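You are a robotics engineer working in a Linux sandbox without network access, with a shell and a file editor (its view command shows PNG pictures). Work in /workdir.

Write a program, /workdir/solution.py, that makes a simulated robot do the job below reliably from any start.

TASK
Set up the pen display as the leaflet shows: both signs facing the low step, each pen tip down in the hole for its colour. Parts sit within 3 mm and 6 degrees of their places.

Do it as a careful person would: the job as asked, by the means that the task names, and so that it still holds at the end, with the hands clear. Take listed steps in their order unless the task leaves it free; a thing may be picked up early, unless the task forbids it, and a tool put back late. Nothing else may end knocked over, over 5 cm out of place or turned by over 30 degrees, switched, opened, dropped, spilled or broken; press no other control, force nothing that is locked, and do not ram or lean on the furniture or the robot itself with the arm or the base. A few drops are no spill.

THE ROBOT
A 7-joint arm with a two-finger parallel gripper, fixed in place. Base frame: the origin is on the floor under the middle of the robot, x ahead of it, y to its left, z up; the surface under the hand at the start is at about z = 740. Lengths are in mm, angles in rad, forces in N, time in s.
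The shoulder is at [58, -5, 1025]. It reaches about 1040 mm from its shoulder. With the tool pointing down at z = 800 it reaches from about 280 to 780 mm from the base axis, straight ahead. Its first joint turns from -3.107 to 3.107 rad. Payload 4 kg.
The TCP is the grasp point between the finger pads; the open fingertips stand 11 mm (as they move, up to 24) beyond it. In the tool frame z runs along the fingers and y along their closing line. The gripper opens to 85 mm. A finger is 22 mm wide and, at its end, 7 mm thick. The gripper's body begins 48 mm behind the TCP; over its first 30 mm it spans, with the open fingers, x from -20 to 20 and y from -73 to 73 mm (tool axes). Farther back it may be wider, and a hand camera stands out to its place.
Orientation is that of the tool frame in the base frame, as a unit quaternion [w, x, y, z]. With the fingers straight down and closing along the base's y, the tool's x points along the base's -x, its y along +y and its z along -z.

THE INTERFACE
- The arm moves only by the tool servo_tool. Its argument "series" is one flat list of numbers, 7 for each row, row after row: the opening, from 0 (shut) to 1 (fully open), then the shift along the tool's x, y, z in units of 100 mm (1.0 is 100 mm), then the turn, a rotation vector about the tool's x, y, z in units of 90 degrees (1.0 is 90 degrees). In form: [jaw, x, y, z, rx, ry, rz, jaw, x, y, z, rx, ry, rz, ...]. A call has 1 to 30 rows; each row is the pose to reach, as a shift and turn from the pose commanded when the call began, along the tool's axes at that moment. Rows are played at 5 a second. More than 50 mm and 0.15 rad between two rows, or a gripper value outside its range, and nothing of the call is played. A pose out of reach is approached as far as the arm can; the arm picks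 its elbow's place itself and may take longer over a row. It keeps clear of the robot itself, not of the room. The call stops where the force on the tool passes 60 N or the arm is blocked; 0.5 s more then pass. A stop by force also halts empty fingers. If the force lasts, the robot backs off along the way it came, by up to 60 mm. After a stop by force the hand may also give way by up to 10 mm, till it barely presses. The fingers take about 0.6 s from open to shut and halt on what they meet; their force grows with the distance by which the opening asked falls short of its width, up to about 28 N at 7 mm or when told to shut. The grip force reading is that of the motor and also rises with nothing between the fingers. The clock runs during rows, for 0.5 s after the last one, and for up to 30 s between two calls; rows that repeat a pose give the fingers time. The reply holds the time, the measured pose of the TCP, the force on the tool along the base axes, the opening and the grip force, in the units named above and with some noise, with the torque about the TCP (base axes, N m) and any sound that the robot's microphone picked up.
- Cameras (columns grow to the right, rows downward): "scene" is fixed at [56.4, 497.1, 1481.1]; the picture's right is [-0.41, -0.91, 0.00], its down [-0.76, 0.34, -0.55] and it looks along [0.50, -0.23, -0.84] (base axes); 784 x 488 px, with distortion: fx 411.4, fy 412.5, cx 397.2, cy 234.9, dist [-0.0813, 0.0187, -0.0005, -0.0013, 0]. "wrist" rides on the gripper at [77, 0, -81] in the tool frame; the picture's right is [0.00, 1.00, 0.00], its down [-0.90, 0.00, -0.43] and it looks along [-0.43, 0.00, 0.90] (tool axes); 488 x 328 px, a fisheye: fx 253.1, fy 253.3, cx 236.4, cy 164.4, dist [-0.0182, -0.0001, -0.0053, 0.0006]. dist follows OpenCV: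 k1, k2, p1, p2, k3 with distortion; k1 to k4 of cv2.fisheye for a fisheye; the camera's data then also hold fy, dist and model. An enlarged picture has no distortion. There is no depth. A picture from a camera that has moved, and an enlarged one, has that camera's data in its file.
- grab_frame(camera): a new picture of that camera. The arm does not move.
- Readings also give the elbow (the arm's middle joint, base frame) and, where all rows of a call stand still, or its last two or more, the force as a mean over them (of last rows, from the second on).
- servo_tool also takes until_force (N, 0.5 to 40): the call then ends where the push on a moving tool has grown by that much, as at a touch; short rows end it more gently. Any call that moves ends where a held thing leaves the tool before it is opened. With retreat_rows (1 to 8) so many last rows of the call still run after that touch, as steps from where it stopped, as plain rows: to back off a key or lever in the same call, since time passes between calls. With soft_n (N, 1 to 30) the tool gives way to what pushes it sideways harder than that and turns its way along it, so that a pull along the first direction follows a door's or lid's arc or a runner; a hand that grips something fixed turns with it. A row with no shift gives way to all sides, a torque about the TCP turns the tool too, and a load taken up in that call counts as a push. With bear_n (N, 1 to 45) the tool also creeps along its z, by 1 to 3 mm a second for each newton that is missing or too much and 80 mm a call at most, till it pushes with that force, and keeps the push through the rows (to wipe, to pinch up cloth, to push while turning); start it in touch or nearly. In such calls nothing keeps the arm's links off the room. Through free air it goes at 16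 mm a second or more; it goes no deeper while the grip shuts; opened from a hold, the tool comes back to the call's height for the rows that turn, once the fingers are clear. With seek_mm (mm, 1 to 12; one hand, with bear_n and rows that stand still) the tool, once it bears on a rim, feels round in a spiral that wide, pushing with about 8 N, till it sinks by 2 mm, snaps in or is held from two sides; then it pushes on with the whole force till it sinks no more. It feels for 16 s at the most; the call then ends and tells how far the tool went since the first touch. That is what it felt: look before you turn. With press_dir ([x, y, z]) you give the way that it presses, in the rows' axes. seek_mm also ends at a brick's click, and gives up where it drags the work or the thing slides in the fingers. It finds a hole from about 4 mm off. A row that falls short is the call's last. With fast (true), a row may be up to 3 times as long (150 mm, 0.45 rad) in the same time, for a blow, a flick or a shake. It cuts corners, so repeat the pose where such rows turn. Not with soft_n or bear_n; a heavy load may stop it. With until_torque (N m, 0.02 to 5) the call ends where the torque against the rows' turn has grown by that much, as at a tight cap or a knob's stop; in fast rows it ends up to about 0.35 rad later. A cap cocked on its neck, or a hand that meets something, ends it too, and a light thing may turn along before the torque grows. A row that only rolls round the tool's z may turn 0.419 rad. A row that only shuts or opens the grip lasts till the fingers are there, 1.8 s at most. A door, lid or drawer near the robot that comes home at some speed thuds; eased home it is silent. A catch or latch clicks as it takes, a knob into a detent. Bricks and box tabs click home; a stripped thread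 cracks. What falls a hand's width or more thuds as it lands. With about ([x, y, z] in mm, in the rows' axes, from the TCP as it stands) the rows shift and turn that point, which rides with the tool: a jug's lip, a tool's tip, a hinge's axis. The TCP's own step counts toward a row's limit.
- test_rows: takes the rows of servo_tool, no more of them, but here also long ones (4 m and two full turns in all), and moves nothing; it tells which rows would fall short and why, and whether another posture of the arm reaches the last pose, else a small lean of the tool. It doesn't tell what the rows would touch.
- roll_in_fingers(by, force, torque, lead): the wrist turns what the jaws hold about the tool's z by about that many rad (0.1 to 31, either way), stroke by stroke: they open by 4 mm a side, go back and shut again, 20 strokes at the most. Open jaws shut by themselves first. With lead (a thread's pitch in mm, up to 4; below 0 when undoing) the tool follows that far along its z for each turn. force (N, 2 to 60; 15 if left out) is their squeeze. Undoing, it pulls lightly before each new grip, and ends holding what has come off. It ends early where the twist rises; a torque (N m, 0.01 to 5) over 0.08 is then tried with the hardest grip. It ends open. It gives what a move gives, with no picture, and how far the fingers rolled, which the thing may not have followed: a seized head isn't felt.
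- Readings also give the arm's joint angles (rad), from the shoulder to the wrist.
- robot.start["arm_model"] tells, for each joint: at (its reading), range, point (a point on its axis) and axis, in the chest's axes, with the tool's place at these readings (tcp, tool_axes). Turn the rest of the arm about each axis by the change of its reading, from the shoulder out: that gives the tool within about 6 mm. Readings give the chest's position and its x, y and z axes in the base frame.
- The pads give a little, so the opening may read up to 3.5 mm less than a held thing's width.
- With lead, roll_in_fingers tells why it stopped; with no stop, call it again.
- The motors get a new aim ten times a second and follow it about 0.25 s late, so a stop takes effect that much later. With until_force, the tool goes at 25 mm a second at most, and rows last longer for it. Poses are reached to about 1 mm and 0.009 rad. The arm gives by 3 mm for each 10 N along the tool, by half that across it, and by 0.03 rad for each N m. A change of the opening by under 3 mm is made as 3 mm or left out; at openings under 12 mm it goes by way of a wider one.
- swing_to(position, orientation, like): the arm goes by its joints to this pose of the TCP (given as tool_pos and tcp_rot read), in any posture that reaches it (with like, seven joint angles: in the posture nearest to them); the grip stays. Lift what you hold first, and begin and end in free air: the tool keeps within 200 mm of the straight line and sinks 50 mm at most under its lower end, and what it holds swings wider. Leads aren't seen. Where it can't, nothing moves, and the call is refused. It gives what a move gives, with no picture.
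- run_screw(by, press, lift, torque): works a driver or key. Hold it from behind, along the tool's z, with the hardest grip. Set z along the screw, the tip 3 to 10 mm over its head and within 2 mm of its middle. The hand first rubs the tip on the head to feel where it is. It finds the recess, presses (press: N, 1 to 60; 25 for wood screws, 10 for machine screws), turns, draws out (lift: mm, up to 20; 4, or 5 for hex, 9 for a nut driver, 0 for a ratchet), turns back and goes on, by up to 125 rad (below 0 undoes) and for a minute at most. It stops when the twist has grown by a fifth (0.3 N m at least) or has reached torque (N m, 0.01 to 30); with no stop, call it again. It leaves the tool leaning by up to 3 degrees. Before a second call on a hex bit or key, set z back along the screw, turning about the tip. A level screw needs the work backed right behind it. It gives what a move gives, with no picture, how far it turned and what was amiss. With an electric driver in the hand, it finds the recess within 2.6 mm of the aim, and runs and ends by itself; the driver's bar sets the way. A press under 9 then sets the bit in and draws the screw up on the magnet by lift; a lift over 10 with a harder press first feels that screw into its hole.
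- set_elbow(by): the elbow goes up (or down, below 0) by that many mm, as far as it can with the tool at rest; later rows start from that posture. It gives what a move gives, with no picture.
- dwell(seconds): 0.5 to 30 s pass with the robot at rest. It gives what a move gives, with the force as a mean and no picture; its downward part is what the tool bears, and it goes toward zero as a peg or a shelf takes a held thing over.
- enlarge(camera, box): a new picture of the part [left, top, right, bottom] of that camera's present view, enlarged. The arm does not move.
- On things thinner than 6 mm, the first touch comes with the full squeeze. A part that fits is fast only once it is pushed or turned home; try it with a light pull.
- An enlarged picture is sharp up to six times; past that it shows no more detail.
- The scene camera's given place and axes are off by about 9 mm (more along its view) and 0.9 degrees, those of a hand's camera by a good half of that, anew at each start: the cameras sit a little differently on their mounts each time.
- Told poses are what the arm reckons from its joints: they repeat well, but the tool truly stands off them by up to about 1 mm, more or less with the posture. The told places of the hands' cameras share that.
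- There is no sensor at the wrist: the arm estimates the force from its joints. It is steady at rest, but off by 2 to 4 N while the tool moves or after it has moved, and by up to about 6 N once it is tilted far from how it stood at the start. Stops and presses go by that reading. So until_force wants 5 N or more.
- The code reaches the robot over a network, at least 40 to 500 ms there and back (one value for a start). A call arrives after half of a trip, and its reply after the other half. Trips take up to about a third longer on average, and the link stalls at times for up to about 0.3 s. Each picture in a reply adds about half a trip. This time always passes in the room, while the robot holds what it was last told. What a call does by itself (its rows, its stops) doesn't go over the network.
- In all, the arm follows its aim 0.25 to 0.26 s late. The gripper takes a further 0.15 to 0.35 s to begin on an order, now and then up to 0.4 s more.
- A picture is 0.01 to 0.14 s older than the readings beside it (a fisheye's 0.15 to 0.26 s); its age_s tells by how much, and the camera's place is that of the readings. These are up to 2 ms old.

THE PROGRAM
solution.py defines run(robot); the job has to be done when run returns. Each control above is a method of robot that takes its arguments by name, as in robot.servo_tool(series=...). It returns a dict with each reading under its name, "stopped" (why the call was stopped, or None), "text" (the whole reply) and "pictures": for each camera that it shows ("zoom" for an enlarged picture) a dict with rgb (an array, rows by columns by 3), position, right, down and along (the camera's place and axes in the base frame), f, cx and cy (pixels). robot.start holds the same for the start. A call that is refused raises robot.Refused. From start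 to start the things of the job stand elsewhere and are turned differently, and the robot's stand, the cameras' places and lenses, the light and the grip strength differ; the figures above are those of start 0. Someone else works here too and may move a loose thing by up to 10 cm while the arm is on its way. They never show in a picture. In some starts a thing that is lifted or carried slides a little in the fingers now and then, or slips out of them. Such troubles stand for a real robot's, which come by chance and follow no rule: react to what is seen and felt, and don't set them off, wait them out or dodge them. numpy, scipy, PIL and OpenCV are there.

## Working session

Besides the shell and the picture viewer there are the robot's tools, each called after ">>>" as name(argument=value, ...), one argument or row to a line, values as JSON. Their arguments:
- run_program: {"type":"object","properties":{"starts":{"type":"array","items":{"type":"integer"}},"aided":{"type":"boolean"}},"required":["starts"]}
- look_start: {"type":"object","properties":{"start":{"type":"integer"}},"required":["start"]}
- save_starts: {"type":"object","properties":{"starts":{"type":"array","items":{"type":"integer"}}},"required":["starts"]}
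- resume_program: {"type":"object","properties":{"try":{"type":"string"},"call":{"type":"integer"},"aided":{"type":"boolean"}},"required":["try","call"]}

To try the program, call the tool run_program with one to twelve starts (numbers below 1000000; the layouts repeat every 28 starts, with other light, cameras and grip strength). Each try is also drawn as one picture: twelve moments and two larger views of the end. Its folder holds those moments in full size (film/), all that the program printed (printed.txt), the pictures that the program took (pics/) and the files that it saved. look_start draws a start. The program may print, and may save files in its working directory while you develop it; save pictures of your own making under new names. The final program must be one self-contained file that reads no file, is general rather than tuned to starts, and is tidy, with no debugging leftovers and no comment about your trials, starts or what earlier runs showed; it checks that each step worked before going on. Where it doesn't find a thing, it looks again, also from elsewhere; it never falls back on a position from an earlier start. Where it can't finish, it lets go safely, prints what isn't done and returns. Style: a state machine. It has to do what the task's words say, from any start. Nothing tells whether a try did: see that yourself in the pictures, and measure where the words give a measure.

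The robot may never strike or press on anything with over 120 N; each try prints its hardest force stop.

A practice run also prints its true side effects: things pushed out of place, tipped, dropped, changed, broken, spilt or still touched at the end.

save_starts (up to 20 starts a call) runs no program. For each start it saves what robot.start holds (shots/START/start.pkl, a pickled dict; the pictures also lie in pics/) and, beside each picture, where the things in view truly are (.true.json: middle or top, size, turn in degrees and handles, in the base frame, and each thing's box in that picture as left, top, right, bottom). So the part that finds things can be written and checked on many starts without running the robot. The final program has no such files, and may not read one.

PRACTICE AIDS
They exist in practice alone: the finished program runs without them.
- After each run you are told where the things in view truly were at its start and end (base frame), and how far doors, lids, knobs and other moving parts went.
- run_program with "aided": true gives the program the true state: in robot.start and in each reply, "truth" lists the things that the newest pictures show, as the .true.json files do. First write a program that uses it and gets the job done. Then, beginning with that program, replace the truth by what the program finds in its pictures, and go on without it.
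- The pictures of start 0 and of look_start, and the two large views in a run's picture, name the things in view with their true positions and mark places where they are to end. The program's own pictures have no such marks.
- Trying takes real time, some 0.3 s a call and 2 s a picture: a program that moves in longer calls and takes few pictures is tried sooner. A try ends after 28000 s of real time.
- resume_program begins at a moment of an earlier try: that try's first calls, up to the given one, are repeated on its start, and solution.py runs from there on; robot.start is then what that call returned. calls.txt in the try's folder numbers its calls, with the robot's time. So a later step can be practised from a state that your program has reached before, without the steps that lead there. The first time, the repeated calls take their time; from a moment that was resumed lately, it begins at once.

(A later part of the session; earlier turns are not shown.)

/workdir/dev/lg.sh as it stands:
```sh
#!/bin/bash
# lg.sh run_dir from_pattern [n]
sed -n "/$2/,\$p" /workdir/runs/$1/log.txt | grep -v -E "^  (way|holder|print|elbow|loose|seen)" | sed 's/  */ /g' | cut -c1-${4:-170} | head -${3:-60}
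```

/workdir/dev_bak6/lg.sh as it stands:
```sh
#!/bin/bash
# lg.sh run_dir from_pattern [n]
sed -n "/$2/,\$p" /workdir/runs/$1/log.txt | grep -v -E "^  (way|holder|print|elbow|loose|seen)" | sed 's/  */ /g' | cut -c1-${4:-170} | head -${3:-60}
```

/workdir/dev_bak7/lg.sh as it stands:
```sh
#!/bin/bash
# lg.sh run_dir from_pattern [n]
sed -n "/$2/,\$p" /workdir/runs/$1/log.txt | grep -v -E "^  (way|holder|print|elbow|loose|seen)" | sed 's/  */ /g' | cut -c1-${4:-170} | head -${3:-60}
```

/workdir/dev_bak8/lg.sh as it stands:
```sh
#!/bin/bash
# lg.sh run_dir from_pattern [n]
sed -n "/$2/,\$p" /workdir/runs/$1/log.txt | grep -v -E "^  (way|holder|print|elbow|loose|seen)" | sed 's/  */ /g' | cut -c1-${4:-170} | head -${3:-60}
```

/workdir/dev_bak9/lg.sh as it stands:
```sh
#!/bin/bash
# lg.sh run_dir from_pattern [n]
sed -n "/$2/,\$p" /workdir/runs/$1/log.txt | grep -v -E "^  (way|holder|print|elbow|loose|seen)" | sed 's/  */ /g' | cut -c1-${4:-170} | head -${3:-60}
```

>>> run_program(
  starts=[244,245,246,247,248,249,250,251,252,253,254,255],
  aided=true,
)

```text
start 244: the program ran to its end; ended at 814 s after 359 calls; force stops 0; side effects: none; picture: runs/051_start244/film.png
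truly, at the start (base frame, mm): resin base middle [425.0, 399.0, 752.0], turned -139.0 degrees; stepped side middle [210.0, 689.0, 846.0], turned -27.0 degrees; stepped side middle [277.0, 655.0, 846.0], turned -27.0 degrees; riser block middle [341.0, 627.0, 777.0], turned 63.0 degrees; pen rail middle [203.0, 509.0, 770.0], turned -27.0 degrees; pen rail middle [229.0, 560.0, 770.0], turned -27.0 degrees; header sign middle [679.0, 324.0, 775.0], turned -41.0 degrees; price sign middle [636.0, 275.0, 766.0], turned -41.0 degrees; green click pen middle [588.0, 130.0, 830.0], turned -41.0 degrees; blue click pen middle [582.0, 215.0, 830.0], turned -41.0 degrees; purple click pen middle [499.0, 207.0, 830.0], turned -41.0 degrees; red click pen middle [629.0, 173.0, 830.0], turned -41.0 degrees; gold click pen middle [537.0, 255.0, 830.0], turned -41.0 degrees; pink click pen middle [543.0, 170.0, 830.0], turned -41.0 degrees; pen and sign board middle [610.0, 245.0, 769.0], turned -41.0 degrees
truly, at the end (base frame, mm): resin base middle [425.0, 399.0, 752.0], turned -139.0 degrees; stepped side middle [369.0, 349.0, 852.0], turned -139.0 degrees; stepped side middle [482.0, 447.0, 852.0], turned -139.0 degrees; riser block middle [441.0, 381.0, 777.0], turned 41.0 degrees; pen rail middle [410.0, 415.0, 816.0], turned -139.0 degrees; pen rail middle [441.0, 381.0, 848.0], turned -139.0 degrees; header sign middle [462.0, 355.0, 953.0], turned -139.0 degrees; price sign middle [390.0, 440.0, 784.0], turned -139.0 degrees; green click pen middle [469.0, 408.0, 862.0], turned 41.0 degrees; blue click pen middle [441.0, 379.0, 862.0], turned 41.0 degrees; purple click pen middle [409.0, 356.0, 862.0], turned 41.0 degrees; red click pen middle [439.0, 441.0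, 830.0], turned 41.0 degrees; gold click pen middle [410.0, 413.0, 830.0], turned 41.0 degrees; pink click pen middle [381.0, 388.0, 830.0], turned 42.0 degrees; pen and sign board middle [610.0, 245.0, 769.0], turned -41.0 degrees; stand parts board middle [252.0, 605.0, 753.0], turned -27.0 degrees
approach header sign: it is not where it was
The pen display is set up.
VERDICT ok t 814

start 245: the program ran to its end; ended at 698 s after 334 calls; force stops 0; side effects: none; picture: runs/051_start245/film.png
truly, at the start (base frame, mm): resin base middle [483.0, 320.0, 752.0], turned 33.0 degrees; stepped side middle [218.0, 581.0, 846.0], turned -48.0 degrees; stepped side middle [269.0, 526.0, 846.0], turned -48.0 degrees; riser block middle [367.0, 466.0, 777.0], turned 171.0 degrees; pen rail middle [147.0, 415.0, 770.0], turned -48.0 degrees; pen rail middle [190.0, 454.0, 770.0], turned -48.0 degrees; header sign middle [708.0, 169.0, 775.0], turned -50.0 degrees; price sign middle [658.0, 127.0, 766.0], turned -50.0 degrees; green click pen middle [589.0, -8.0, 830.0], turned -50.0 degrees; blue click pen middle [596.0, 76.0, 830.0], turned -50.0 degrees; purple click pen middle [512.0, 81.0, 830.0], turned -50.0 degrees; red click pen middle [636.0, 28.0, 830.0], turned -50.0 degrees; gold click pen middle [557.0, 122.0, 830.0], turned -50.0 degrees; pink click pen middle [550.0, 38.0, 830.0], turned -50.0 degrees; stand parts board middle [227.0, 488.0, 753.0], turned -48.0 degrees
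truly, at the end (base frame, mm): resin base middle [483.0, 320.0, 752.0], turned 33.0 degrees; stepped side middle [545.0, 362.0, 852.0], turned 33.0 degrees; stepped side middle [419.0, 281.0, 852.0], turned 33.0 degrees; riser block middle [470.0, 340.0, 777.0], turned -148.0 degrees; pen rail middle [495.0, 303.0, 816.0], turned -147.0 degrees; pen rail middle [470.0, 341.0, 848.0], turned -147.0 degrees; header sign middle [452.0, 369.0, 953.0], turned 33.0 degrees; price sign middle [512.0, 276.0, 784.0], turned 33.0 degrees; green click pen middle [438.0, 319.0, 862.0], turned -147.0 degrees; blue click pen middle [469.0, 342.0, 862.0], turned -147.0 degrees; purple click pen middle [502.0, 363.0, 862.0], turned -147.0 degrees; red click pen middle [463.0, 280.0, 830.0], turned -147.0 degrees; gold click pen middle [495.0, 304.0, 830.0], turned -148.0 degrees; pink click pen middle [526.0, 324.0, 830.0], turned -147.0 degrees; pen display leaflet middle [719.0, 444.0, 873.0], turned -46.0 degrees; pen and sign board middle [628.0, 101.0, 769.0], turned -50.0 degrees
The pen display is set up.
VERDICT ok t 698

start 246: the program ran to its end; ended at 397 s after 172 calls; force stops 0; side effects: none; picture: runs/051_start246/film.png
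truly, at the start (base frame, mm): resin base middle [476.0, 323.0, 752.0], turned -31.0 degrees; stepped side middle [191.0, 563.0, 846.0], turned -41.0 degrees; stepped side middle [248.0, 513.0, 846.0], turned -41.0 degrees; riser block middle [303.0, 470.0, 777.0], turned 49.0 degrees; pen rail middle [140.0, 390.0, 770.0], turned -41.0 degrees; pen rail middle [177.0, 433.0, 770.0], turned -41.0 degrees; header sign middle [704.0, 157.0, 775.0], turned -47.0 degrees; price sign middle [657.0, 113.0, 766.0], turned -47.0 degrees; green click pen middle [595.0, -26.0, 830.0], turned -47.0 degrees; blue click pen middle [597.0, 59.0, 830.0], turned -47.0 degrees; purple click pen middle [514.0, 59.0, 830.0], turned -47.0 degrees; red click pen middle [639.0, 13.0, 830.0], turned -47.0 degrees; gold click pen middle [556.0, 103.0, 830.0], turned -47.0 degrees; pink click pen middle [553.0, 18.0, 830.0], turned -47.0 degrees; pen and sign board middle [628.0, 86.0, 769.0], turned -47.0 degrees
truly, at the end (base frame, mm): resin base middle [476.0, 323.0, 752.0], turned -31.0 degrees; stepped side middle [332.0, 525.0, 761.0], turned 167.0 degrees; stepped side middle [412.0, 363.0, 852.0], turned -31.0 degrees; riser block middle [303.0, 470.0, 777.0], turned 49.0 degrees; pen rail middle [140.0, 390.0, 770.0], turned -41.0 degrees; pen rail middle [177.0, 433.0, 770.0], turned -41.0 degrees; header sign middle [704.0, 157.0, 775.0], turned -47.0 degrees; price sign middle [657.0, 113.0, 766.0], turned -47.0 degrees; green click pen middle [595.0, -26.0, 830.0], turned -47.0 degrees; blue click pen middle [597.0, 59.0, 830.0], turned -47.0 degrees; purple click pen middle [514.0, 59.0, 830.0], turned -47.0 degrees; red click pen middle [639.0, 13.0, 830.0], turned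 -47.0 degrees; gold click pen middle [556.0, 103.0, 830.0], turned -47.0 degrees; pink click pen middle [553.0, 18.0, 830.0], turned -47.0 degrees; pen display leaflet middle [620.0, 556.0, 873.0], turned -41.0 degrees; stand parts board middle [211.0, 471.0, 753.0], turned -41.0 degrees
carry right side: the fingers are empty
take right side: the fingers met something
take right side: the fingers met something
carry right side: it found no way there; nothing moved
carry right side: it found no way there; nothing moved
carry right side: it found no way there; nothing moved
carry right side: it found no way there; nothing moved
carry right side: it found no way there; nothing moved
carry right side: it found no way there; nothing moved
carry right side: it found no way there; nothing moved
carry right side: it found no way there; nothing moved
carry right side: it found no way there; nothing moved
carry right side: it found no way there; nothing moved
carry right side: it found no way there; nothing moved
carry right side: it found no way there; nothing moved
carry right side: it found no way there; nothing moved
carry right side: it found no way there; nothing moved
carry right side: it found no way there; nothing moved
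put_back right side: it found no way there; nothing moved
Not done: right side, riser, low rail, high rail, price sign, header sign, green pen, blue pen, purple pen, red pen, gold pen, pink pen
VERDICT ['right side 150.5mm 0deg', 'riser 224.7mm 0deg', 'low rail 318.3mm 0deg', 'high rail 333.5mm 0deg', 'price sign BACKWARDS', 'price sign 266.6mm 0deg', 'header sign BACKWARDS', 'header sign 341.9mm 0deg', 'green pen 416.2mm 1deg', 'blue pen 306.0mm 1deg', 'purple pen 265.5mm 1deg', 'red pen 375.6mm 1deg', 'gold pen 221.1mm 1deg', 'pink pen 270.8mm 1deg'] t 397

start 247: the program ran to its end; ended at 706 s after 330 calls; force stops 0; side effects: none; picture: runs/051_start247/film.png
truly, at the start (base frame, mm): resin base middle [432.0, 329.0, 752.0], turned -132.0 degrees; stepped side middle [238.0, 635.0, 846.0], turned -47.0 degrees; stepped side middle [289.0, 580.0, 846.0], turned -47.0 degrees; riser block middle [382.0, 514.0, 777.0], turned 143.0 degrees; pen rail middle [168.0, 469.0, 770.0], turned -47.0 degrees; pen rail middle [210.0, 507.0, 770.0], turned -47.0 degrees; header sign middle [740.0, 261.0, 775.0], turned -49.0 degrees; price sign middle [691.0, 218.0, 766.0], turned -49.0 degrees; green click pen middle [624.0, 81.0, 830.0], turned -49.0 degrees; blue click pen middle [630.0, 166.0, 830.0], turned -49.0 degrees; purple click pen middle [546.0, 169.0, 830.0], turned -49.0 degrees; red click pen middle [671.0, 118.0, 830.0], turned -49.0 degrees; gold click pen middle [590.0, 211.0, 830.0], turned -49.0 degrees; pink click pen middle [585.0, 126.0, 830.0], turned -49.0 degrees; stand parts board middle [248.0, 542.0, 753.0], turned -47.0 degrees
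truly, at the end (base frame, mm): resin base middle [432.0, 329.0, 752.0], turned -132.0 degrees; stepped side middle [382.0, 273.0, 852.0], turned -132.0 degrees; stepped side middle [483.0, 384.0, 852.0], turned -132.0 degrees; riser block middle [450.0, 314.0, 777.0], turned 48.0 degrees; pen rail middle [416.0, 344.0, 816.0], turned -132.0 degrees; pen rail middle [450.0, 313.0, 848.0], turned -132.0 degrees; header sign middle [474.0, 291.0, 953.0], turned -132.0 degrees; price sign middle [392.0, 366.0, 784.0], turned -132.0 degrees; green click pen middle [479.0, 343.0, 862.0], turned 47.0 degrees; blue click pen middle [452.0, 313.0, 862.0], turned 47.0 degrees; purple click pen middle [423.0, 282.0, 862.0], turned 48.0 degrees; red click pen middle [442.0, 375.0, 830.0], turned 47.0 degrees; gold click pen middle [418.0, 344.0, 830.0], turned 47.0 degrees; pink click pen middle [388.0, 314.0, 830.0], turned 46.0 degrees; pen and sign board middle [661.0, 191.0, 769.0], turned -49.0 degrees
The pen display is set up.
VERDICT ok t 706

start 248: the program ran to its end; ended at 751 s after 332 calls; force stops 0; side effects: none; picture: runs/051_start248/film.png
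truly, at the start (base frame, mm): resin base middle [432.0, 359.0, 752.0], turned -120.0 degrees; stepped side middle [183.0, 623.0, 846.0], turned -44.0 degrees; stepped side middle [237.0, 571.0, 846.0], turned -44.0 degrees; riser block middle [290.0, 525.0, 777.0], turned 46.0 degrees; pen rail middle [123.0, 453.0, 770.0], turned -44.0 degrees; pen rail middle [163.0, 494.0, 770.0], turned -44.0 degrees; header sign middle [697.0, 224.0, 775.0], turned -50.0 degrees; price sign middle [647.0, 182.0, 766.0], turned -50.0 degrees; green click pen middle [578.0, 46.0, 830.0], turned -50.0 degrees; blue click pen middle [585.0, 131.0, 830.0], turned -50.0 degrees; purple click pen middle [501.0, 136.0, 830.0], turned -50.0 degrees; red click pen middle [625.0, 83.0, 830.0], turned -50.0 degrees; gold click pen middle [546.0, 177.0, 830.0], turned -50.0 degrees; pink click pen middle [539.0, 92.0, 830.0], turned -50.0 degrees; stand parts board middle [198.0, 530.0, 753.0], turned -44.0 degrees; pen and sign board middle [617.0, 156.0, 769.0], turned -50.0 degrees
truly, at the end (base frame, mm): resin base middle [432.0, 359.0, 752.0], turned -120.0 degrees; stepped side middle [396.0, 294.0, 852.0], turned -120.0 degrees; stepped side middle [471.0, 424.0, 852.0], turned -120.0 degrees; riser block middle [453.0, 348.0, 777.0], turned 60.0 degrees; pen rail middle [414.0, 370.0, 816.0], turned -120.0 degrees; pen rail middle [454.0, 347.0, 848.0], turned -120.0 degrees; header sign middle [482.0, 331.0, 953.0], turned -120.0 degrees; price sign middle [386.0, 386.0, 784.0], turned -120.0 degrees; green click pen middle [472.0, 382.0, 862.0], turned 60.0 degrees; blue click pen middle [454.0, 346.0, 862.0], turned 60.0 degrees; purple click pen middle [435.0, 313.0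, 862.0], turned 60.0 degrees; red click pen middle [436.0, 406.0, 830.0], turned 60.0 degrees; gold click pen middle [416.0, 371.0, 830.0], turned 60.0 degrees; pink click pen middle [395.0, 336.0, 830.0], turned 60.0 degrees; pen display leaflet middle [677.0, 515.0, 873.0], turned -40.0 degrees; pen and sign board middle [617.0, 157.0, 769.0], turned -50.0 degrees
The pen display is set up.
VERDICT ['red pen 3.6mm 2deg', 'gold pen 3.3mm 2deg'] t 751

start 249: the program ran to its end; ended at 810 s after 347 calls; force stops 0; side effects: none; picture: runs/051_start249/film.png
truly, at the start (base frame, mm): resin base middle [358.0, 274.0, 752.0], turned 48.0 degrees; stepped side middle [203.0, 629.0, 846.0], turned -57.0 degrees; stepped side middle [244.0, 566.0, 846.0], turned -57.0 degrees; riser block middle [286.0, 510.0, 777.0], turned 33.0 degrees; pen rail middle [107.0, 476.0, 770.0], turned -57.0 degrees; pen rail middle [155.0, 508.0, 770.0], turned -57.0 degrees; header sign middle [700.0, 231.0, 775.0], turned -48.0 degrees; price sign middle [651.0, 188.0, 766.0], turned -48.0 degrees; green click pen middle [586.0, 50.0, 830.0], turned -48.0 degrees; blue click pen middle [591.0, 135.0, 830.0], turned -48.0 degrees; purple click pen middle [507.0, 137.0, 830.0], turned -48.0 degrees; red click pen middle [632.0, 88.0, 830.0], turned -48.0 degrees; gold click pen middle [551.0, 180.0, 830.0], turned -48.0 degrees; pink click pen middle [546.0, 95.0, 830.0], turned -48.0 degrees; stand parts board middle [197.0, 536.0, 753.0], turned -57.0 degrees
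truly, at the end (base frame, mm): resin base middle [358.0, 274.0, 752.0], turned 48.0 degrees; stepped side middle [407.0, 331.0, 852.0], turned 48.0 degrees; stepped side middle [306.0, 220.0, 852.0], turned 48.0 degrees; riser block middle [340.0, 291.0, 777.0], turned 48.0 degrees; pen rail middle [374.0, 260.0, 816.0], turned -132.0 degrees; pen rail middle [340.0, 292.0, 848.0], turned -132.0 degrees; header sign middle [316.0, 313.0, 953.0], turned 48.0 degrees; price sign middle [398.0, 239.0, 784.0], turned 48.0 degrees; green click pen middle [314.0, 261.0, 862.0], turned -132.0 degrees; blue click pen middle [340.0, 293.0, 862.0], turned -133.0 degrees; purple click pen middle [366.0, 322.0, 862.0], turned -132.0 degrees; red click pen middle [346.0, 232.0, 830.0], turned -131.0 degrees; gold click pen middle [373.0, 261.0, 830.0], turned -132.0 degrees; pink click pen middle [403.0, 290.0, 830.0], turned -132.0 degrees; pen and sign board middle [621.0, 161.0, 769.0], turned -48.0 degrees
The pen display is set up.
VERDICT ok t 809

start 250: the program ran to its end; ended at 2343 s after 672 calls; force stops 0; side effects: none; picture: runs/051_start250/film.png
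truly, at the start (base frame, mm): resin base middle [413.0, 279.0, 752.0], turned 45.0 degrees; stepped side middle [251.0, 660.0, 846.0], turned -65.0 degrees; stepped side middle [283.0, 592.0, 846.0], turned -65.0 degrees; riser block middle [305.0, 476.0, 777.0], turned 85.0 degrees; pen rail middle [135.0, 522.0, 770.0], turned -65.0 degrees; pen rail middle [186.0, 546.0, 770.0], turned -65.0 degrees; header sign middle [699.0, 234.0, 775.0], turned -50.0 degrees; price sign middle [650.0, 192.0, 766.0], turned -50.0 degrees; green click pen middle [580.0, 56.0, 830.0], turned -50.0 degrees; blue click pen middle [587.0, 141.0, 830.0], turned -50.0 degrees; purple click pen middle [504.0, 146.0, 830.0], turned -50.0 degrees; red click pen middle [627.0, 93.0, 830.0], turned -50.0 degrees; gold click pen middle [549.0, 187.0, 830.0], turned -50.0 degrees; pink click pen middle [541.0, 102.0, 830.0], turned -50.0 degrees; pen and sign board middle [619.0, 166.0, 769.0], turned -50.0 degrees
truly, at the end (base frame, mm): resin base middle [413.0, 280.0, 752.0], turned 45.0 degrees; stepped side middle [465.0, 334.0, 852.0], turned 45.0 degrees; stepped side middle [359.0, 227.0, 852.0], turned 45.0 degrees; riser block middle [396.0, 296.0, 777.0], turned 45.0 degrees; pen rail middle [428.0, 264.0, 816.0], turned -135.0 degrees; pen rail middle [396.0, 296.0, 848.0], turned -135.0 degrees; header sign middle [372.0, 320.0, 953.0], turned 45.0 degrees; price sign middle [436.0, 223.0, 789.0], turned 43.0 degrees; green click pen middle [367.0, 269.0, 862.0], turned -135.0 degrees; blue click pen middle [394.0, 296.0, 862.0], turned -135.0 degrees; purple click pen middle [423.0, 326.0, 862.0], turned -135.0 degrees; red click pen middle [400.0, 238.0, 830.0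], turned -135.0 degrees; gold click pen middle [426.0, 264.0, 830.0], turned -135.0 degrees; pink click pen middle [454.0, 293.0, 830.0], turned -135.0 degrees; pen and sign board middle [618.0, 166.0, 769.0], turned -50.0 degrees
drag price sign: the fingers cannot get at it
search price sign: it is nowhere to be seen
drag price sign: the fingers cannot get at it
Not done: price sign
VERDICT ['price sign 25.2mm 6deg'] t 2341

start 251: the program ran to its end; ended at 1009 s after 420 calls; force stops 0; side effects: none; picture: runs/051_start251/film.png
truly, at the start (base frame, mm): resin base middle [441.0, 266.0, 752.0], turned 52.0 degrees; stepped side middle [203.0, 604.0, 846.0], turned -47.0 degrees; stepped side middle [255.0, 550.0, 846.0], turned -47.0 degrees; riser block middle [322.0, 458.0, 777.0], turned -133.0 degrees; pen rail middle [135.0, 437.0, 770.0], turned -47.0 degrees; pen rail middle [177.0, 476.0, 770.0], turned -47.0 degrees; header sign middle [720.0, 173.0, 775.0], turned -50.0 degrees; price sign middle [671.0, 131.0, 766.0], turned -50.0 degrees; green click pen middle [602.0, -5.0, 830.0], turned -50.0 degrees; blue click pen middle [609.0, 79.0, 830.0], turned -50.0 degrees; purple click pen middle [525.0, 84.0, 830.0], turned -50.0 degrees; red click pen middle [648.0, 31.0, 830.0], turned -50.0 degrees; gold click pen middle [570.0, 125.0, 830.0], turned -50.0 degrees; pink click pen middle [563.0, 40.0, 830.0], turned -50.0 degrees; pen and sign board middle [640.0, 105.0, 769.0], turned -50.0 degrees
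truly, at the end (base frame, mm): resin base middle [441.0, 266.0, 752.0], turned 52.0 degrees; stepped side middle [486.0, 327.0, 852.0], turned 52.0 degrees; stepped side middle [394.0, 208.0, 852.0], turned 53.0 degrees; riser block middle [422.0, 281.0, 777.0], turned -127.0 degrees; pen rail middle [458.0, 254.0, 816.0], turned -128.0 degrees; pen rail middle [422.0, 282.0, 848.0], turned -127.0 degrees; header sign middle [396.0, 301.0, 953.0], turned 52.0 degrees; price sign middle [483.0, 234.0, 784.0], turned 52.0 degrees; green click pen middle [400.0, 250.0, 862.0], turned -127.0 degrees; blue click pen middle [424.0, 282.0, 862.0], turned -127.0 degrees; purple click pen middle [444.0, 313.0, 862.0], turned -127.0 degrees; red click pen middle [432.0, 223.0, 830.0], turned -128.0 degrees; gold click pen middle [457.0, 255.0, 830.0], turned -128.0 degrees; pink click pen middle [480.0, 285.0, 830.0], turned -128.0 degrees; pen display leaflet middle [655.0, 482.0, 873.0], turned -41.0 degrees; pen and sign board middle [640.0, 104.0, 769.0], turned -50.0 degrees
carry left side: something is in the way
carry left side: something is in the way
carry left side: something is in the way
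carry left side: something is in the way
carry left side: something is in the way
carry left side: something is in the way
carry left side: something is in the way
carry low rail: the fingers are empty
The pen display is set up.
VERDICT ok t 1008

start 252: the program ran to its end; ended at 755 s after 371 calls; force stops 0; side effects: none; picture: runs/051_start252/film.png
truly, at the start (base frame, mm): resin base middle [396.0, 83.0, 752.0], turned -9.0 degrees; stepped side middle [545.0, 426.0, 846.0], turned -105.0 degrees; stepped side middle [526.0, 354.0, 846.0], turned -105.0 degrees; riser block middle [526.0, 273.0, 777.0], turned 54.0 degrees; pen rail middle [367.0, 396.0, 770.0], turned -105.0 degrees; pen rail middle [422.0, 382.0, 770.0], turned -105.0 degrees; header sign middle [570.0, -180.0, 775.0], turned -90.0 degrees; price sign middle [505.0, -180.0, 766.0], turned -90.0 degrees; green click pen middle [365.0, -239.0, 830.0], turned -90.0 degrees; blue click pen middle [425.0, -179.0, 830.0], turned -90.0 degrees; purple click pen middle [364.0, -121.0, 830.0], turned -90.0 degrees; red click pen middle [424.0, -241.0, 830.0], turned -90.0 degrees; gold click pen middle [425.0, -119.0, 830.0], turned -90.0 degrees; pink click pen middle [365.0, -179.0, 830.0], turned -90.0 degrees; pen and sign board middle [465.0, -180.0, 769.0], turned -90.0 degrees
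truly, at the end (base frame, mm): resin base middle [396.0, 83.0, 752.0], turned -9.0 degrees; stepped side middle [470.0, 72.0, 852.0], turned -9.0 degrees; stepped side middle [322.0, 96.0, 852.0], turned -9.0 degrees; riser block middle [400.0, 107.0, 777.0], turned -9.0 degrees; pen rail middle [392.0, 62.0, 816.0], turned 171.0 degrees; pen rail middle [400.0, 107.0, 848.0], turned 171.0 degrees; header sign middle [405.0, 139.0, 953.0], turned -10.0 degrees; price sign middle [387.0, 30.0, 784.0], turned -9.0 degrees; green click pen middle [359.0, 113.0, 862.0], turned 170.0 degrees; blue click pen middle [399.0, 109.0, 862.0], turned 171.0 degrees; purple click pen middle [441.0, 102.0, 862.0], turned 170.0 degrees; red click pen middle [352.0, 70.0, 830.0], turned 169.0 degrees; gold click pen middle [393.0, 61.0, 830.0], turned 170.0 degrees; pink click pen middle [433.0, 56.0, 830.0], turned 170.0 degrees; pen and sign board middle [465.0, -180.0, 769.0], turned -90.0 degrees
The pen display is set up.
VERDICT ok t 755

start 253: the program ran to its end; ended at 1209 s after 497 calls; force stops 0; side effects: none; picture: runs/051_start253/film.png
truly, at the start (base frame, mm): resin base middle [508.0, 450.0, 752.0], turned -153.0 degrees; stepped side middle [292.0, 702.0, 846.0], turned -51.0 degrees; stepped side middle [340.0, 644.0, 846.0], turned -51.0 degrees; riser block middle [388.0, 593.0, 777.0], turned 39.0 degrees; pen rail middle [213.0, 540.0, 770.0], turned -51.0 degrees; pen rail middle [257.0, 576.0, 770.0], turned -51.0 degrees; header sign middle [761.0, 316.0, 775.0], turned -42.0 degrees; price sign middle [717.0, 268.0, 766.0], turned -42.0 degrees; green click pen middle [666.0, 125.0, 830.0], turned -42.0 degrees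; blue click pen middle [662.0, 209.0, 830.0], turned -42.0 degrees; purple click pen middle [579.0, 203.0, 830.0], turned -42.0 degrees; red click pen middle [708.0, 167.0, 830.0], turned -42.0 degrees; gold click pen middle [618.0, 250.0, 830.0], turned -42.0 degrees; pink click pen middle [622.0, 165.0, 830.0], turned -42.0 degrees; pen and sign board middle [690.0, 238.0, 769.0], turned -42.0 degrees; stand parts board middle [297.0, 609.0, 753.0], turned -51.0 degrees
truly, at the end (base frame, mm): resin base middle [508.0, 450.0, 752.0], turned -153.0 degrees; stepped side middle [441.0, 416.0, 852.0], turned -153.0 degrees; stepped side middle [576.0, 483.0, 852.0], turned -153.0 degrees; riser block middle [519.0, 429.0, 777.0], turned 27.0 degrees; pen rail middle [498.0, 469.0, 816.0], turned -153.0 degrees; pen rail middle [518.0, 429.0, 848.0], turned -154.0 degrees; header sign middle [534.0, 399.0, 953.0], turned -153.0 degrees; price sign middle [484.0, 498.0, 784.0], turned -153.0 degrees; green click pen middle [556.0, 446.0, 862.0], turned 26.0 degrees; blue click pen middle [520.0, 428.0, 862.0], turned 27.0 degrees; purple click pen middle [481.0, 412.0, 862.0], turned 26.0 degrees; red click pen middle [535.0, 486.0, 830.0], turned 27.0 degrees; gold click pen middle [496.0, 470.0, 830.0], turned 26.0 degrees; pink click pen middle [464.0, 451.0, 830.0], turned 26.0 degrees; pen display leaflet middle [696.0, 669.0, 873.0], turned -48.0 degrees; stand parts board middle [297.0, 609.0, 753.0], turned -51.0 degrees
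carry riser: the fingers are empty
The pen display is set up.
VERDICT ok t 1208

start 254: the program ran to its end; ended at 760 s after 359 calls; force stops 0; side effects: none; picture: runs/051_start254/film.png
truly, at the start (base frame, mm): resin base middle [332.0, 449.0, 752.0], turned 133.0 degrees; stepped side middle [184.0, 796.0, 846.0], turned -53.0 degrees; stepped side middle [229.0, 736.0, 846.0], turned -53.0 degrees; riser block middle [330.0, 651.0, 774.0], turned -64.0 degrees; pen rail middle [97.0, 637.0, 770.0], turned -53.0 degrees; pen rail middle [143.0, 672.0, 770.0], turned -53.0 degrees; header sign middle [666.0, 339.0, 775.0], turned -49.0 degrees; price sign middle [617.0, 296.0, 766.0], turned -49.0 degrees; green click pen middle [550.0, 160.0, 830.0], turned -49.0 degrees; blue click pen middle [556.0, 244.0, 830.0], turned -49.0 degrees; purple click pen middle [472.0, 248.0, 830.0], turned -49.0 degrees; red click pen middle [596.0, 197.0, 830.0], turned -49.0 degrees; gold click pen middle [516.0, 290.0, 830.0], turned -49.0 degrees; pink click pen middle [511.0, 205.0, 830.0], turned -49.0 degrees; stand parts board middle [184.0, 702.0, 753.0], turned -53.0 degrees
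truly, at the end (base frame, mm): resin base middle [332.0, 449.0, 752.0], turned 133.0 degrees; stepped side middle [281.0, 504.0, 852.0], turned 133.0 degrees; stepped side middle [383.0, 394.0, 852.0], turned 133.0 degrees; riser block middle [314.0, 433.0, 777.0], turned -47.0 degrees; pen rail middle [349.0, 465.0, 816.0], turned -47.0 degrees; pen rail middle [314.0, 433.0, 848.0], turned -47.0 degrees; header sign middle [291.0, 410.0, 953.0], turned 133.0 degrees; price sign middle [372.0, 486.0, 784.0], turned 133.0 degrees; green click pen middle [342.0, 401.0, 862.0], turned -47.0 degrees; blue click pen middle [313.0, 432.0, 862.0], turned -47.0 degrees; purple click pen middle [288.0, 463.0, 862.0], turned -47.0 degrees; red click pen middle [377.0, 437.0, 830.0], turned -47.0 degrees; gold click pen middle [350.0, 464.0, 830.0], turned -47.0 degrees; pink click pen middle [322.0, 496.0, 830.0], turned 43.0 degrees; pen display leaflet middle [651.0, 598.0, 873.0], turned -42.0 degrees
take pink pen: the fingers are empty
The pen display is set up.
VERDICT ok t 760

start 255: the program ran to its end; ended at 753 s after 339 calls; force stops 0; side effects: none; picture: runs/051_start255/film.png
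truly, at the start (base frame, mm): resin base middle [430.0, 335.0, 752.0], turned -112.0 degrees; stepped side middle [268.0, 667.0, 846.0], turned -53.0 degrees; stepped side middle [313.0, 607.0, 846.0], turned -53.0 degrees; riser block middle [373.0, 514.0, 777.0], turned -140.0 degrees; pen rail middle [182.0, 508.0, 770.0], turned -53.0 degrees; pen rail middle [227.0, 542.0, 770.0], turned -53.0 degrees; header sign middle [742.0, 205.0, 775.0], turned -45.0 degrees; price sign middle [697.0, 159.0, 766.0], turned -45.0 degrees; green click pen middle [639.0, 18.0, 830.0], turned -45.0 degrees; blue click pen middle [639.0, 103.0, 830.0], turned -45.0 degrees; purple click pen middle [555.0, 101.0, 830.0], turned -45.0 degrees; red click pen middle [682.0, 58.0, 830.0], turned -45.0 degrees; gold click pen middle [596.0, 146.0, 830.0], turned -45.0 degrees; pink click pen middle [596.0, 61.0, 830.0], turned -45.0 degrees; stand parts board middle [268.0, 573.0, 753.0], turned -53.0 degrees
truly, at the end (base frame, mm): resin base middle [430.0, 335.0, 752.0], turned -112.0 degrees; stepped side middle [402.0, 265.0, 852.0], turned -112.0 degrees; stepped side middle [458.0, 404.0, 852.0], turned -112.0 degrees; riser block middle [451.0, 325.0, 777.0], turned -112.0 degrees; pen rail middle [409.0, 343.0, 816.0], turned -112.0 degrees; pen rail middle [451.0, 326.0, 848.0], turned -112.0 degrees; header sign middle [482.0, 314.0, 953.0], turned -112.0 degrees; price sign middle [379.0, 354.0, 784.0], turned -112.0 degrees; green click pen middle [468.0, 364.0, 862.0], turned 69.0 degrees; blue click pen middle [452.0, 324.0, 862.0], turned 68.0 degrees; purple click pen middle [435.0, 289.0, 862.0], turned 68.0 degrees; red click pen middle [425.0, 381.0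, 830.0], turned 68.0 degrees; gold click pen middle [409.0, 341.0, 830.0], turned 68.0 degrees; pink click pen middle [394.0, 304.0, 830.0], turned 68.0 degrees; pen display leaflet middle [729.0, 534.0, 873.0], turned -43.0 degrees
The pen display is set up.
VERDICT ok t 752
```

```bash
cd /workdir/runs; ../dev/lg.sh 051_start246 "TROUBLE the fingers are empty" 75 150 | grep -v -E "guesses|examine" | cut -c1-140 | head -62
```

```text
TROUBLE the fingers are empty 166.0 0.0 stopped in row 5: the held thing left the tool; the commanded pose is now the measured one
[166] recover right side J [ 0.8 0.8 -1.2 1.5 1.2 1.2 1.8]
[170] survey right side J [ 0.8 0.8 -1.2 1.4 1.1 1.3 1.9]
 part [ 0.373 0.179 0.032 -0.001 -0. -0.001] 1.0 331
 part [ 0.441 0.122 -0.078 0.001 0. -0.001] 1.0 331
[183] choose right side J [ 0.7 0.7 -1.2 1.2 0.6 1.6 1.4]
[183] search right side J [ 0.7 0.7 -1.2 1.2 0.6 1.6 1.4]
[226] choose right side J [ 1.1 0.7 -0.1 1. 0.1 1.4 -2.6]
[226] approach right side J [ 1.1 0.7 -0.1 1. 0.1 1.4 -2.6]
 plan base [75. 0. 0. 0. 0. 0.] grasp [-22.963 57. 170.68 2.815 -0. 1.395] 17.2
 part [-0.743 -0.04 -0.364 0.001 -0.001 -0.006] 0.87 361
[234] take right side J [ 0.7 1.2 -0.6 0.3 -0.1 1.8 -1.2]
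 touch [2.56 1.918 9.926] [ 0.3 0.6 -0.8]
TROUBLE the fingers met something 239.9 33.8 stopped in row 6: the force on the tool changed by as much as was asked; the commanded pose now
[240] recover right side J [ 0.7 1.5 -0.7 0.1 0.2 1.8 -1.2]
[247] survey right side J [ 0.7 1.2 -0.8 0.3 0.1 1.8 -1.2]
 part [-0.357 -0.393 0.144 -0.001 0. -0. ] 0.99 331
 part [-0.518 -0.392 0.217 -0.001 0. -0. ] 0.99 330
[260] locate right side J [ 0.8 0.6 -0.8 1.1 0.4 1.6 -1.4]
[272] choose right side J [ 0.7 0.9 -1.1 1. 0.8 1.6 0.2]
[272] approach right side J [ 0.7 0.9 -1.1 1. 0.8 1.6 0.2]
 plan base [75. 0. 0. 0. 0. 0.] grasp [-22.963 57. 170.68 2.815 -0. 1.395] 17.2
 part [-0.664 -0.32 0.004 -0.002 0. -0.006] 0.87 361
[284] take right side J [ 0.6 1.3 -1. 0.3 0.3 1.8 -1.3]
 touch [2.93 2.352 5.35 ] [-0.3 1.1 0.6]
TROUBLE the fingers met something 290.8 33.8 stopped in row 9: the force on the tool changed by as much as was asked; the commanded pose now
[291] recover right side J [ 0.8 1.6 -1.5 0. 1. 1.8 -1.2]
[298] survey right side J [ 0.6 1.3 -1.6 0.3 0.9 1.9 -1.4]
 part [ 0.475 0.137 0.059 -0.001 0. -0. ] 0.99 332
 part [ 0.583 0.215 0.091 -0.001 0. -0. ] 0.99 331
[311] locate right side J [ 0.6 0.8 -1.4 1.1 0.8 1.8 -1.7]
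[322] choose right side J [ 0.7 1.1 -1.5 1. 1.1 1.8 0. ]
[322] approach right side J [ 0.7 1.1 -1.5 1. 1.1 1.8 0. ]
 plan base [75. 0. 0. 0. 0. 0.] grasp [-22.963 57. 170.68 2.815 -0. 1.395] 17.2
 part [-0.439 -0.194 -0.373 -0.003 -0.001 -0.006] 0.86 359
[334] take right side J [ 0.6 1.3 -1.4 0.3 0.6 1.8 -1.4]
 grip 22.0 [ 0.7 -0.3 -0.7] [ 3.369 -1.796 3.494 -0.003 -0.004 0.003]
 rock? [ 1.1 -0.1 -1.4]
 rock? [ 1.1 -0.1 -1.4]
 rock? [ 1.1 -0.1 -1.4]
 rock? [ 1.1 -0.1 -1.4]
 lifted [-0.4 -0.1 -1.2]
[348] carry right side J [ 0.8 1.6 -2.6 0. 2. 1.9 -1.2]
 unwind [ 0.613 1.105 -2.3 0.325 1.443 1.881 -1.391]
TROUBLE it found no way there; nothing moved 351.8 22.0 None
[352] recover right side J [ 0.6 1.1 -2.3 0.3 1.4 1.9 -1.4]
[352] carry right side J [ 0.6 1.1 -2.3 0.3 1.4 1.9 -1.4]
 unwind [ 0.595 1.124 -2.368 0.386 1.492 1.876 -1.417]
TROUBLE it found no way there; nothing moved 353.0 22.0 None
[353] recover right side J [ 0.6 1.1 -2.4 0.4 1.5 1.9 -1.4]
[353] carry right side J [ 0.6 1.1 -2.4 0.4 1.5 1.9 -1.4]
 unwind [ 0.597 1.124 -2.368 0.386 1.491 1.878 -1.417]
TROUBLE it found no way there; nothing moved 354.3 22.0 None
[354] recover right side J [ 0.6 1.1 -2.4 0.4 1.5 1.9 -1.4]
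[354] carry right side J [ 0.6 1.1 -2.4 0.4 1.5 1.9 -1.4]
 unwind [ 0.597 1.124 -2.368 0.386 1.491 1.878 -1.417]
TROUBLE it found no way there; nothing moved 355.5 22.0 None
[356] recover right side J [ 0.6 1.1 -2.4 0.4 1.5 1.9 -1.4]
[356] carry right side J [ 0.6 1.1 -2.4 0.4 1.5 1.9 -1.4]
 unwind [ 0.597 1.124 -2.368 0.386 1.491 1.878 -1.417]
TROUBLE it found no way there; nothing moved 356.8 22.0 None
[357] recover right side J [ 0.6 1.1 -2.4 0.4 1.5 1.9 -1.4]
```

```bash
cd /workdir/runs; ../dev/lg.sh 051_start250 "approach price" 48 140 | grep -v -E "guesses"; echo ----251; ../dev/lg.sh 051_start251 "take left" 26 130
```

```text
[405] approach price sign J [ 0.5 0.5 -0.4 1.7 0.2 1. -0.1]
 plan base [ 0. -54. 4. 0. 0. 0.] grasp [ 4. 0. 36. 3.142 0. 0. ] 6.1
 part [ 0.188 -0.206 0.098 -0.003 0. -0.001] 0.98 175
[413] take price sign J [ 0.3 0.8 0.1 0.9 -0.1 1.4 -1.1]
 grip 4.1 [-0.1 -1.8 0.4] [ 0.175 0.391 0.281 0.004 -0.003 -0.001]
 lifted [ 1. -2.3 -2.2]
[424] carry price sign J [ 0.3 1. 0.1 1.1 -0.1 1.1 -1.1]
 part [-4.39 -0.636 0. -0. 0. -0.001] 0.84 84
[441] insert price sign J [ 0.3 0.7 -0.3 1.7 0.2 0.8 0.1]
 felt 10.239945258619628 [ 0. -2.3 1.9] stopped in row 12: the force o
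 work down 0 10.139945258619605 [-2.3 -3.6 12.8] None
 work down 1 9.734359011580068 [-2.5 -5.8 23.8] None
 work down -1 9.420493110243797 [-3. -6. 34.2] None
 down [ 1.622 0.101 9.462 0.068 -0.01 0.002] [-6.382 -2.065 34.2 ]
 part [ 3.589 0.083 0. -0.001 0. 0.001] 0.75 75
[454] release price sign J [ 0.3 0.7 -0.3 1.7 0.2 0.8 0.1]
[461] check price sign J [ 0.1 0.7 -0.4 1.6 0.1 0.9 0.3]
 part [ 1.232 3.045 0.223 -0.013 -0. 0.001] 0.57 247
 part [ 5.133 0.613 9.835 -0. 0.001 0.002] 0.94 495
 settle [ 5.133 0.613 9.835 -0. 0.001 0.002] 4.28
[479] locate price sign J [ 0.5 0.4 -0. 1.6 0. 1.1 -1.4]
 examine [454.985 243.968 777.257 -0.006 -0.003 0.794] 0.94 456 True -0.7
 examine [454.975 243.974 777.27 -0.005 -0.003 0.794] 0.94 457 True -0.6
 examine [454.916 244.179 809.318 -1.215 2.894 -0.009] 0.84 413 True -0.5
 settle [ 4.953 0.313 9.42 -0.006 -0.001 0.002] 4.09
[491] choose price sign J [ 0.1 0.5 -0.8 1.5 0.4 1.3 1.5]
[491] approach header sign J [ 0.1 0.5 -0.8 1.5 0.4 1.3 1.5]
 plan base [ 0. 57. 164. 0. 0. 0.] grasp [ 4. 0. 41. 3.142 0. 0. ] 3.2
 part [-0.019 -0.198 0.093 0. -0. 0. ] 0.99 105
[508] take header sign J [ 0.4 1.1 0. 0.7 -0. 1.4 -1.2]
 grip 4.1 [-0.3 -1.9 0.3] [ 0.722 0.273 -0.424 0. 0.006 0.002]
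 lifted [-1.9 -3. -2.6]
[518] carry header sign J [ 0.4 1.1 0. 0.7 -0. 1.3 -1.2]
 part [-1.027 -0.075 -0. -0.002 0. 0.001] 0.79 79
[533] insert header sign J [ 0.5 0.4 -0.4 1.5 0.1 1.2 -0.1]
 felt 6.321114188543902 [-0.9 -0.7 1.4] stopped in row 15: the force o
 down [-0.517 0.514 6.323 0.006 0.009 -0.001] [-1.13 0.149 1.4 ]
 part [-0.19 -0.354 -0. -0.002 0. -0. ] 0.72 69
[540] insert header sign J [ 0.5 0.4 -0.4 1.6 0.2 1.2 -0.1]
 felt 6.464056332837799 [-0.4 -1.8 1.5] stopped in row 15: the force o
 down [-0.486 0.972 6.464 -0.001 0. 0.004] [-1.564 -0.977 1.5 ]
 part [-0.072 0.067 -0. 0. 0. -0.001] 0.72 69
[550] insert header sign J [ 0.5 0.4 -0.4 1.6 0.2 1.2 -0.1]
 felt 6.351381222245095 [ 0.6 -1. 2.3] stopped in row 15: the force o
 down [-1.161 0.161 6.352 -0.003 0.005 0.002] [-0.294 -1.128 2.3 ]
 part [ 0.064 0.043 -0. 0. 0. -0. ] 0.72 69
[561] insert header sign J [ 0.5 0.4 -0.4 1.6 0.2 1.2 -0.1]
 felt 5.7044977218698705 [ 0.1 -1.8 2.9] stopped in row 16: the force o
----251
[138] take left side J [ 0.8 0.7 -1. 1.5 1. 1.1 1.9]
 grip 5.9 [-1.3 1.5 2.4] [-0.522 -0.404 0.77 -0.004 0.002 -0.004]
 lifted [-0.6 0.2 -1.9]
[147] carry left side J [ 0.8 0.9 -0.9 1.6 1.2 0.9 1.7]
 steps [-0.966 -8.713 2.382 -0.135 0.005 -0.003] 0.32 66
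[160] rethink left side J [ 0.3 0.5 -0.1 1.8 -0.3 1.2 -0.8]
[160] carry left side J [ 0.3 0.5 -0.1 1.8 -0.3 1.2 -0.8]
 steps [ 0.287 3.995 -1.887 0.064 -0.001 0.007] 0.47 102
 felt 53.896692081499054 [-0.8 0.3 1.8] stopped in row 11: the force o
TROUBLE something is in the way 167.2 5.9 stopped in row 11: the force on the tool changed by as much as was asked; the commanded 
[167] recover left side J [ 0.2 0.6 -0.1 1.8 -0.4 1.1 -0.8]
[167] carry left side J [ 0.2 0.6 -0.1 1.8 -0.4 1.1 -0.8]
 steps [-0.542 4.063 5.509 -0.014 0.002 -0.001] 0.34 72
 felt 59.209579234334456 [-1.2 0.5 0.5] stopped in row 12: the force o
TROUBLE something is in the way 176.1 5.9 stopped in row 12: the force on the tool changed by as much as was asked; the commanded 
[176] recover left side J [ 0.2 0.6 -0.1 1.8 -0.4 1.1 -0.8]
[176] carry left side J [ 0.2 0.6 -0.1 1.8 -0.4 1.1 -0.8]
 steps [-0.236 -0.296 0.211 -0.005 0.002 -0.002] 0.41 86
 felt 58.92835197841964 [-1.6 0.1 1.5] stopped in row 12: the force o
TROUBLE something is in the way 185.0 5.9 stopped in row 12: the force on the tool changed by as much as was asked; the commanded 
[185] recover left side J [ 0.2 0.6 -0.1 1.7 -0.4 1.1 -0.7]
[185] carry left side J [ 0.2 0.6 -0.1 1.7 -0.4 1.1 -0.7]
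 steps [-0.206 0.118 -0.803 0.005 0.002 -0.002] 0.4 85
 felt 58.15886844209979 [-1.7 1.5 -0.6] stopped in row 12: the force o
TROUBLE something is in the way 194.1 5.9 stopped in row 12: the force on the tool changed by as much as was asked; the commanded 
[194] recover left side J [ 0.2 0.6 -0.1 1.8 -0.4 1.1 -0.7]
```

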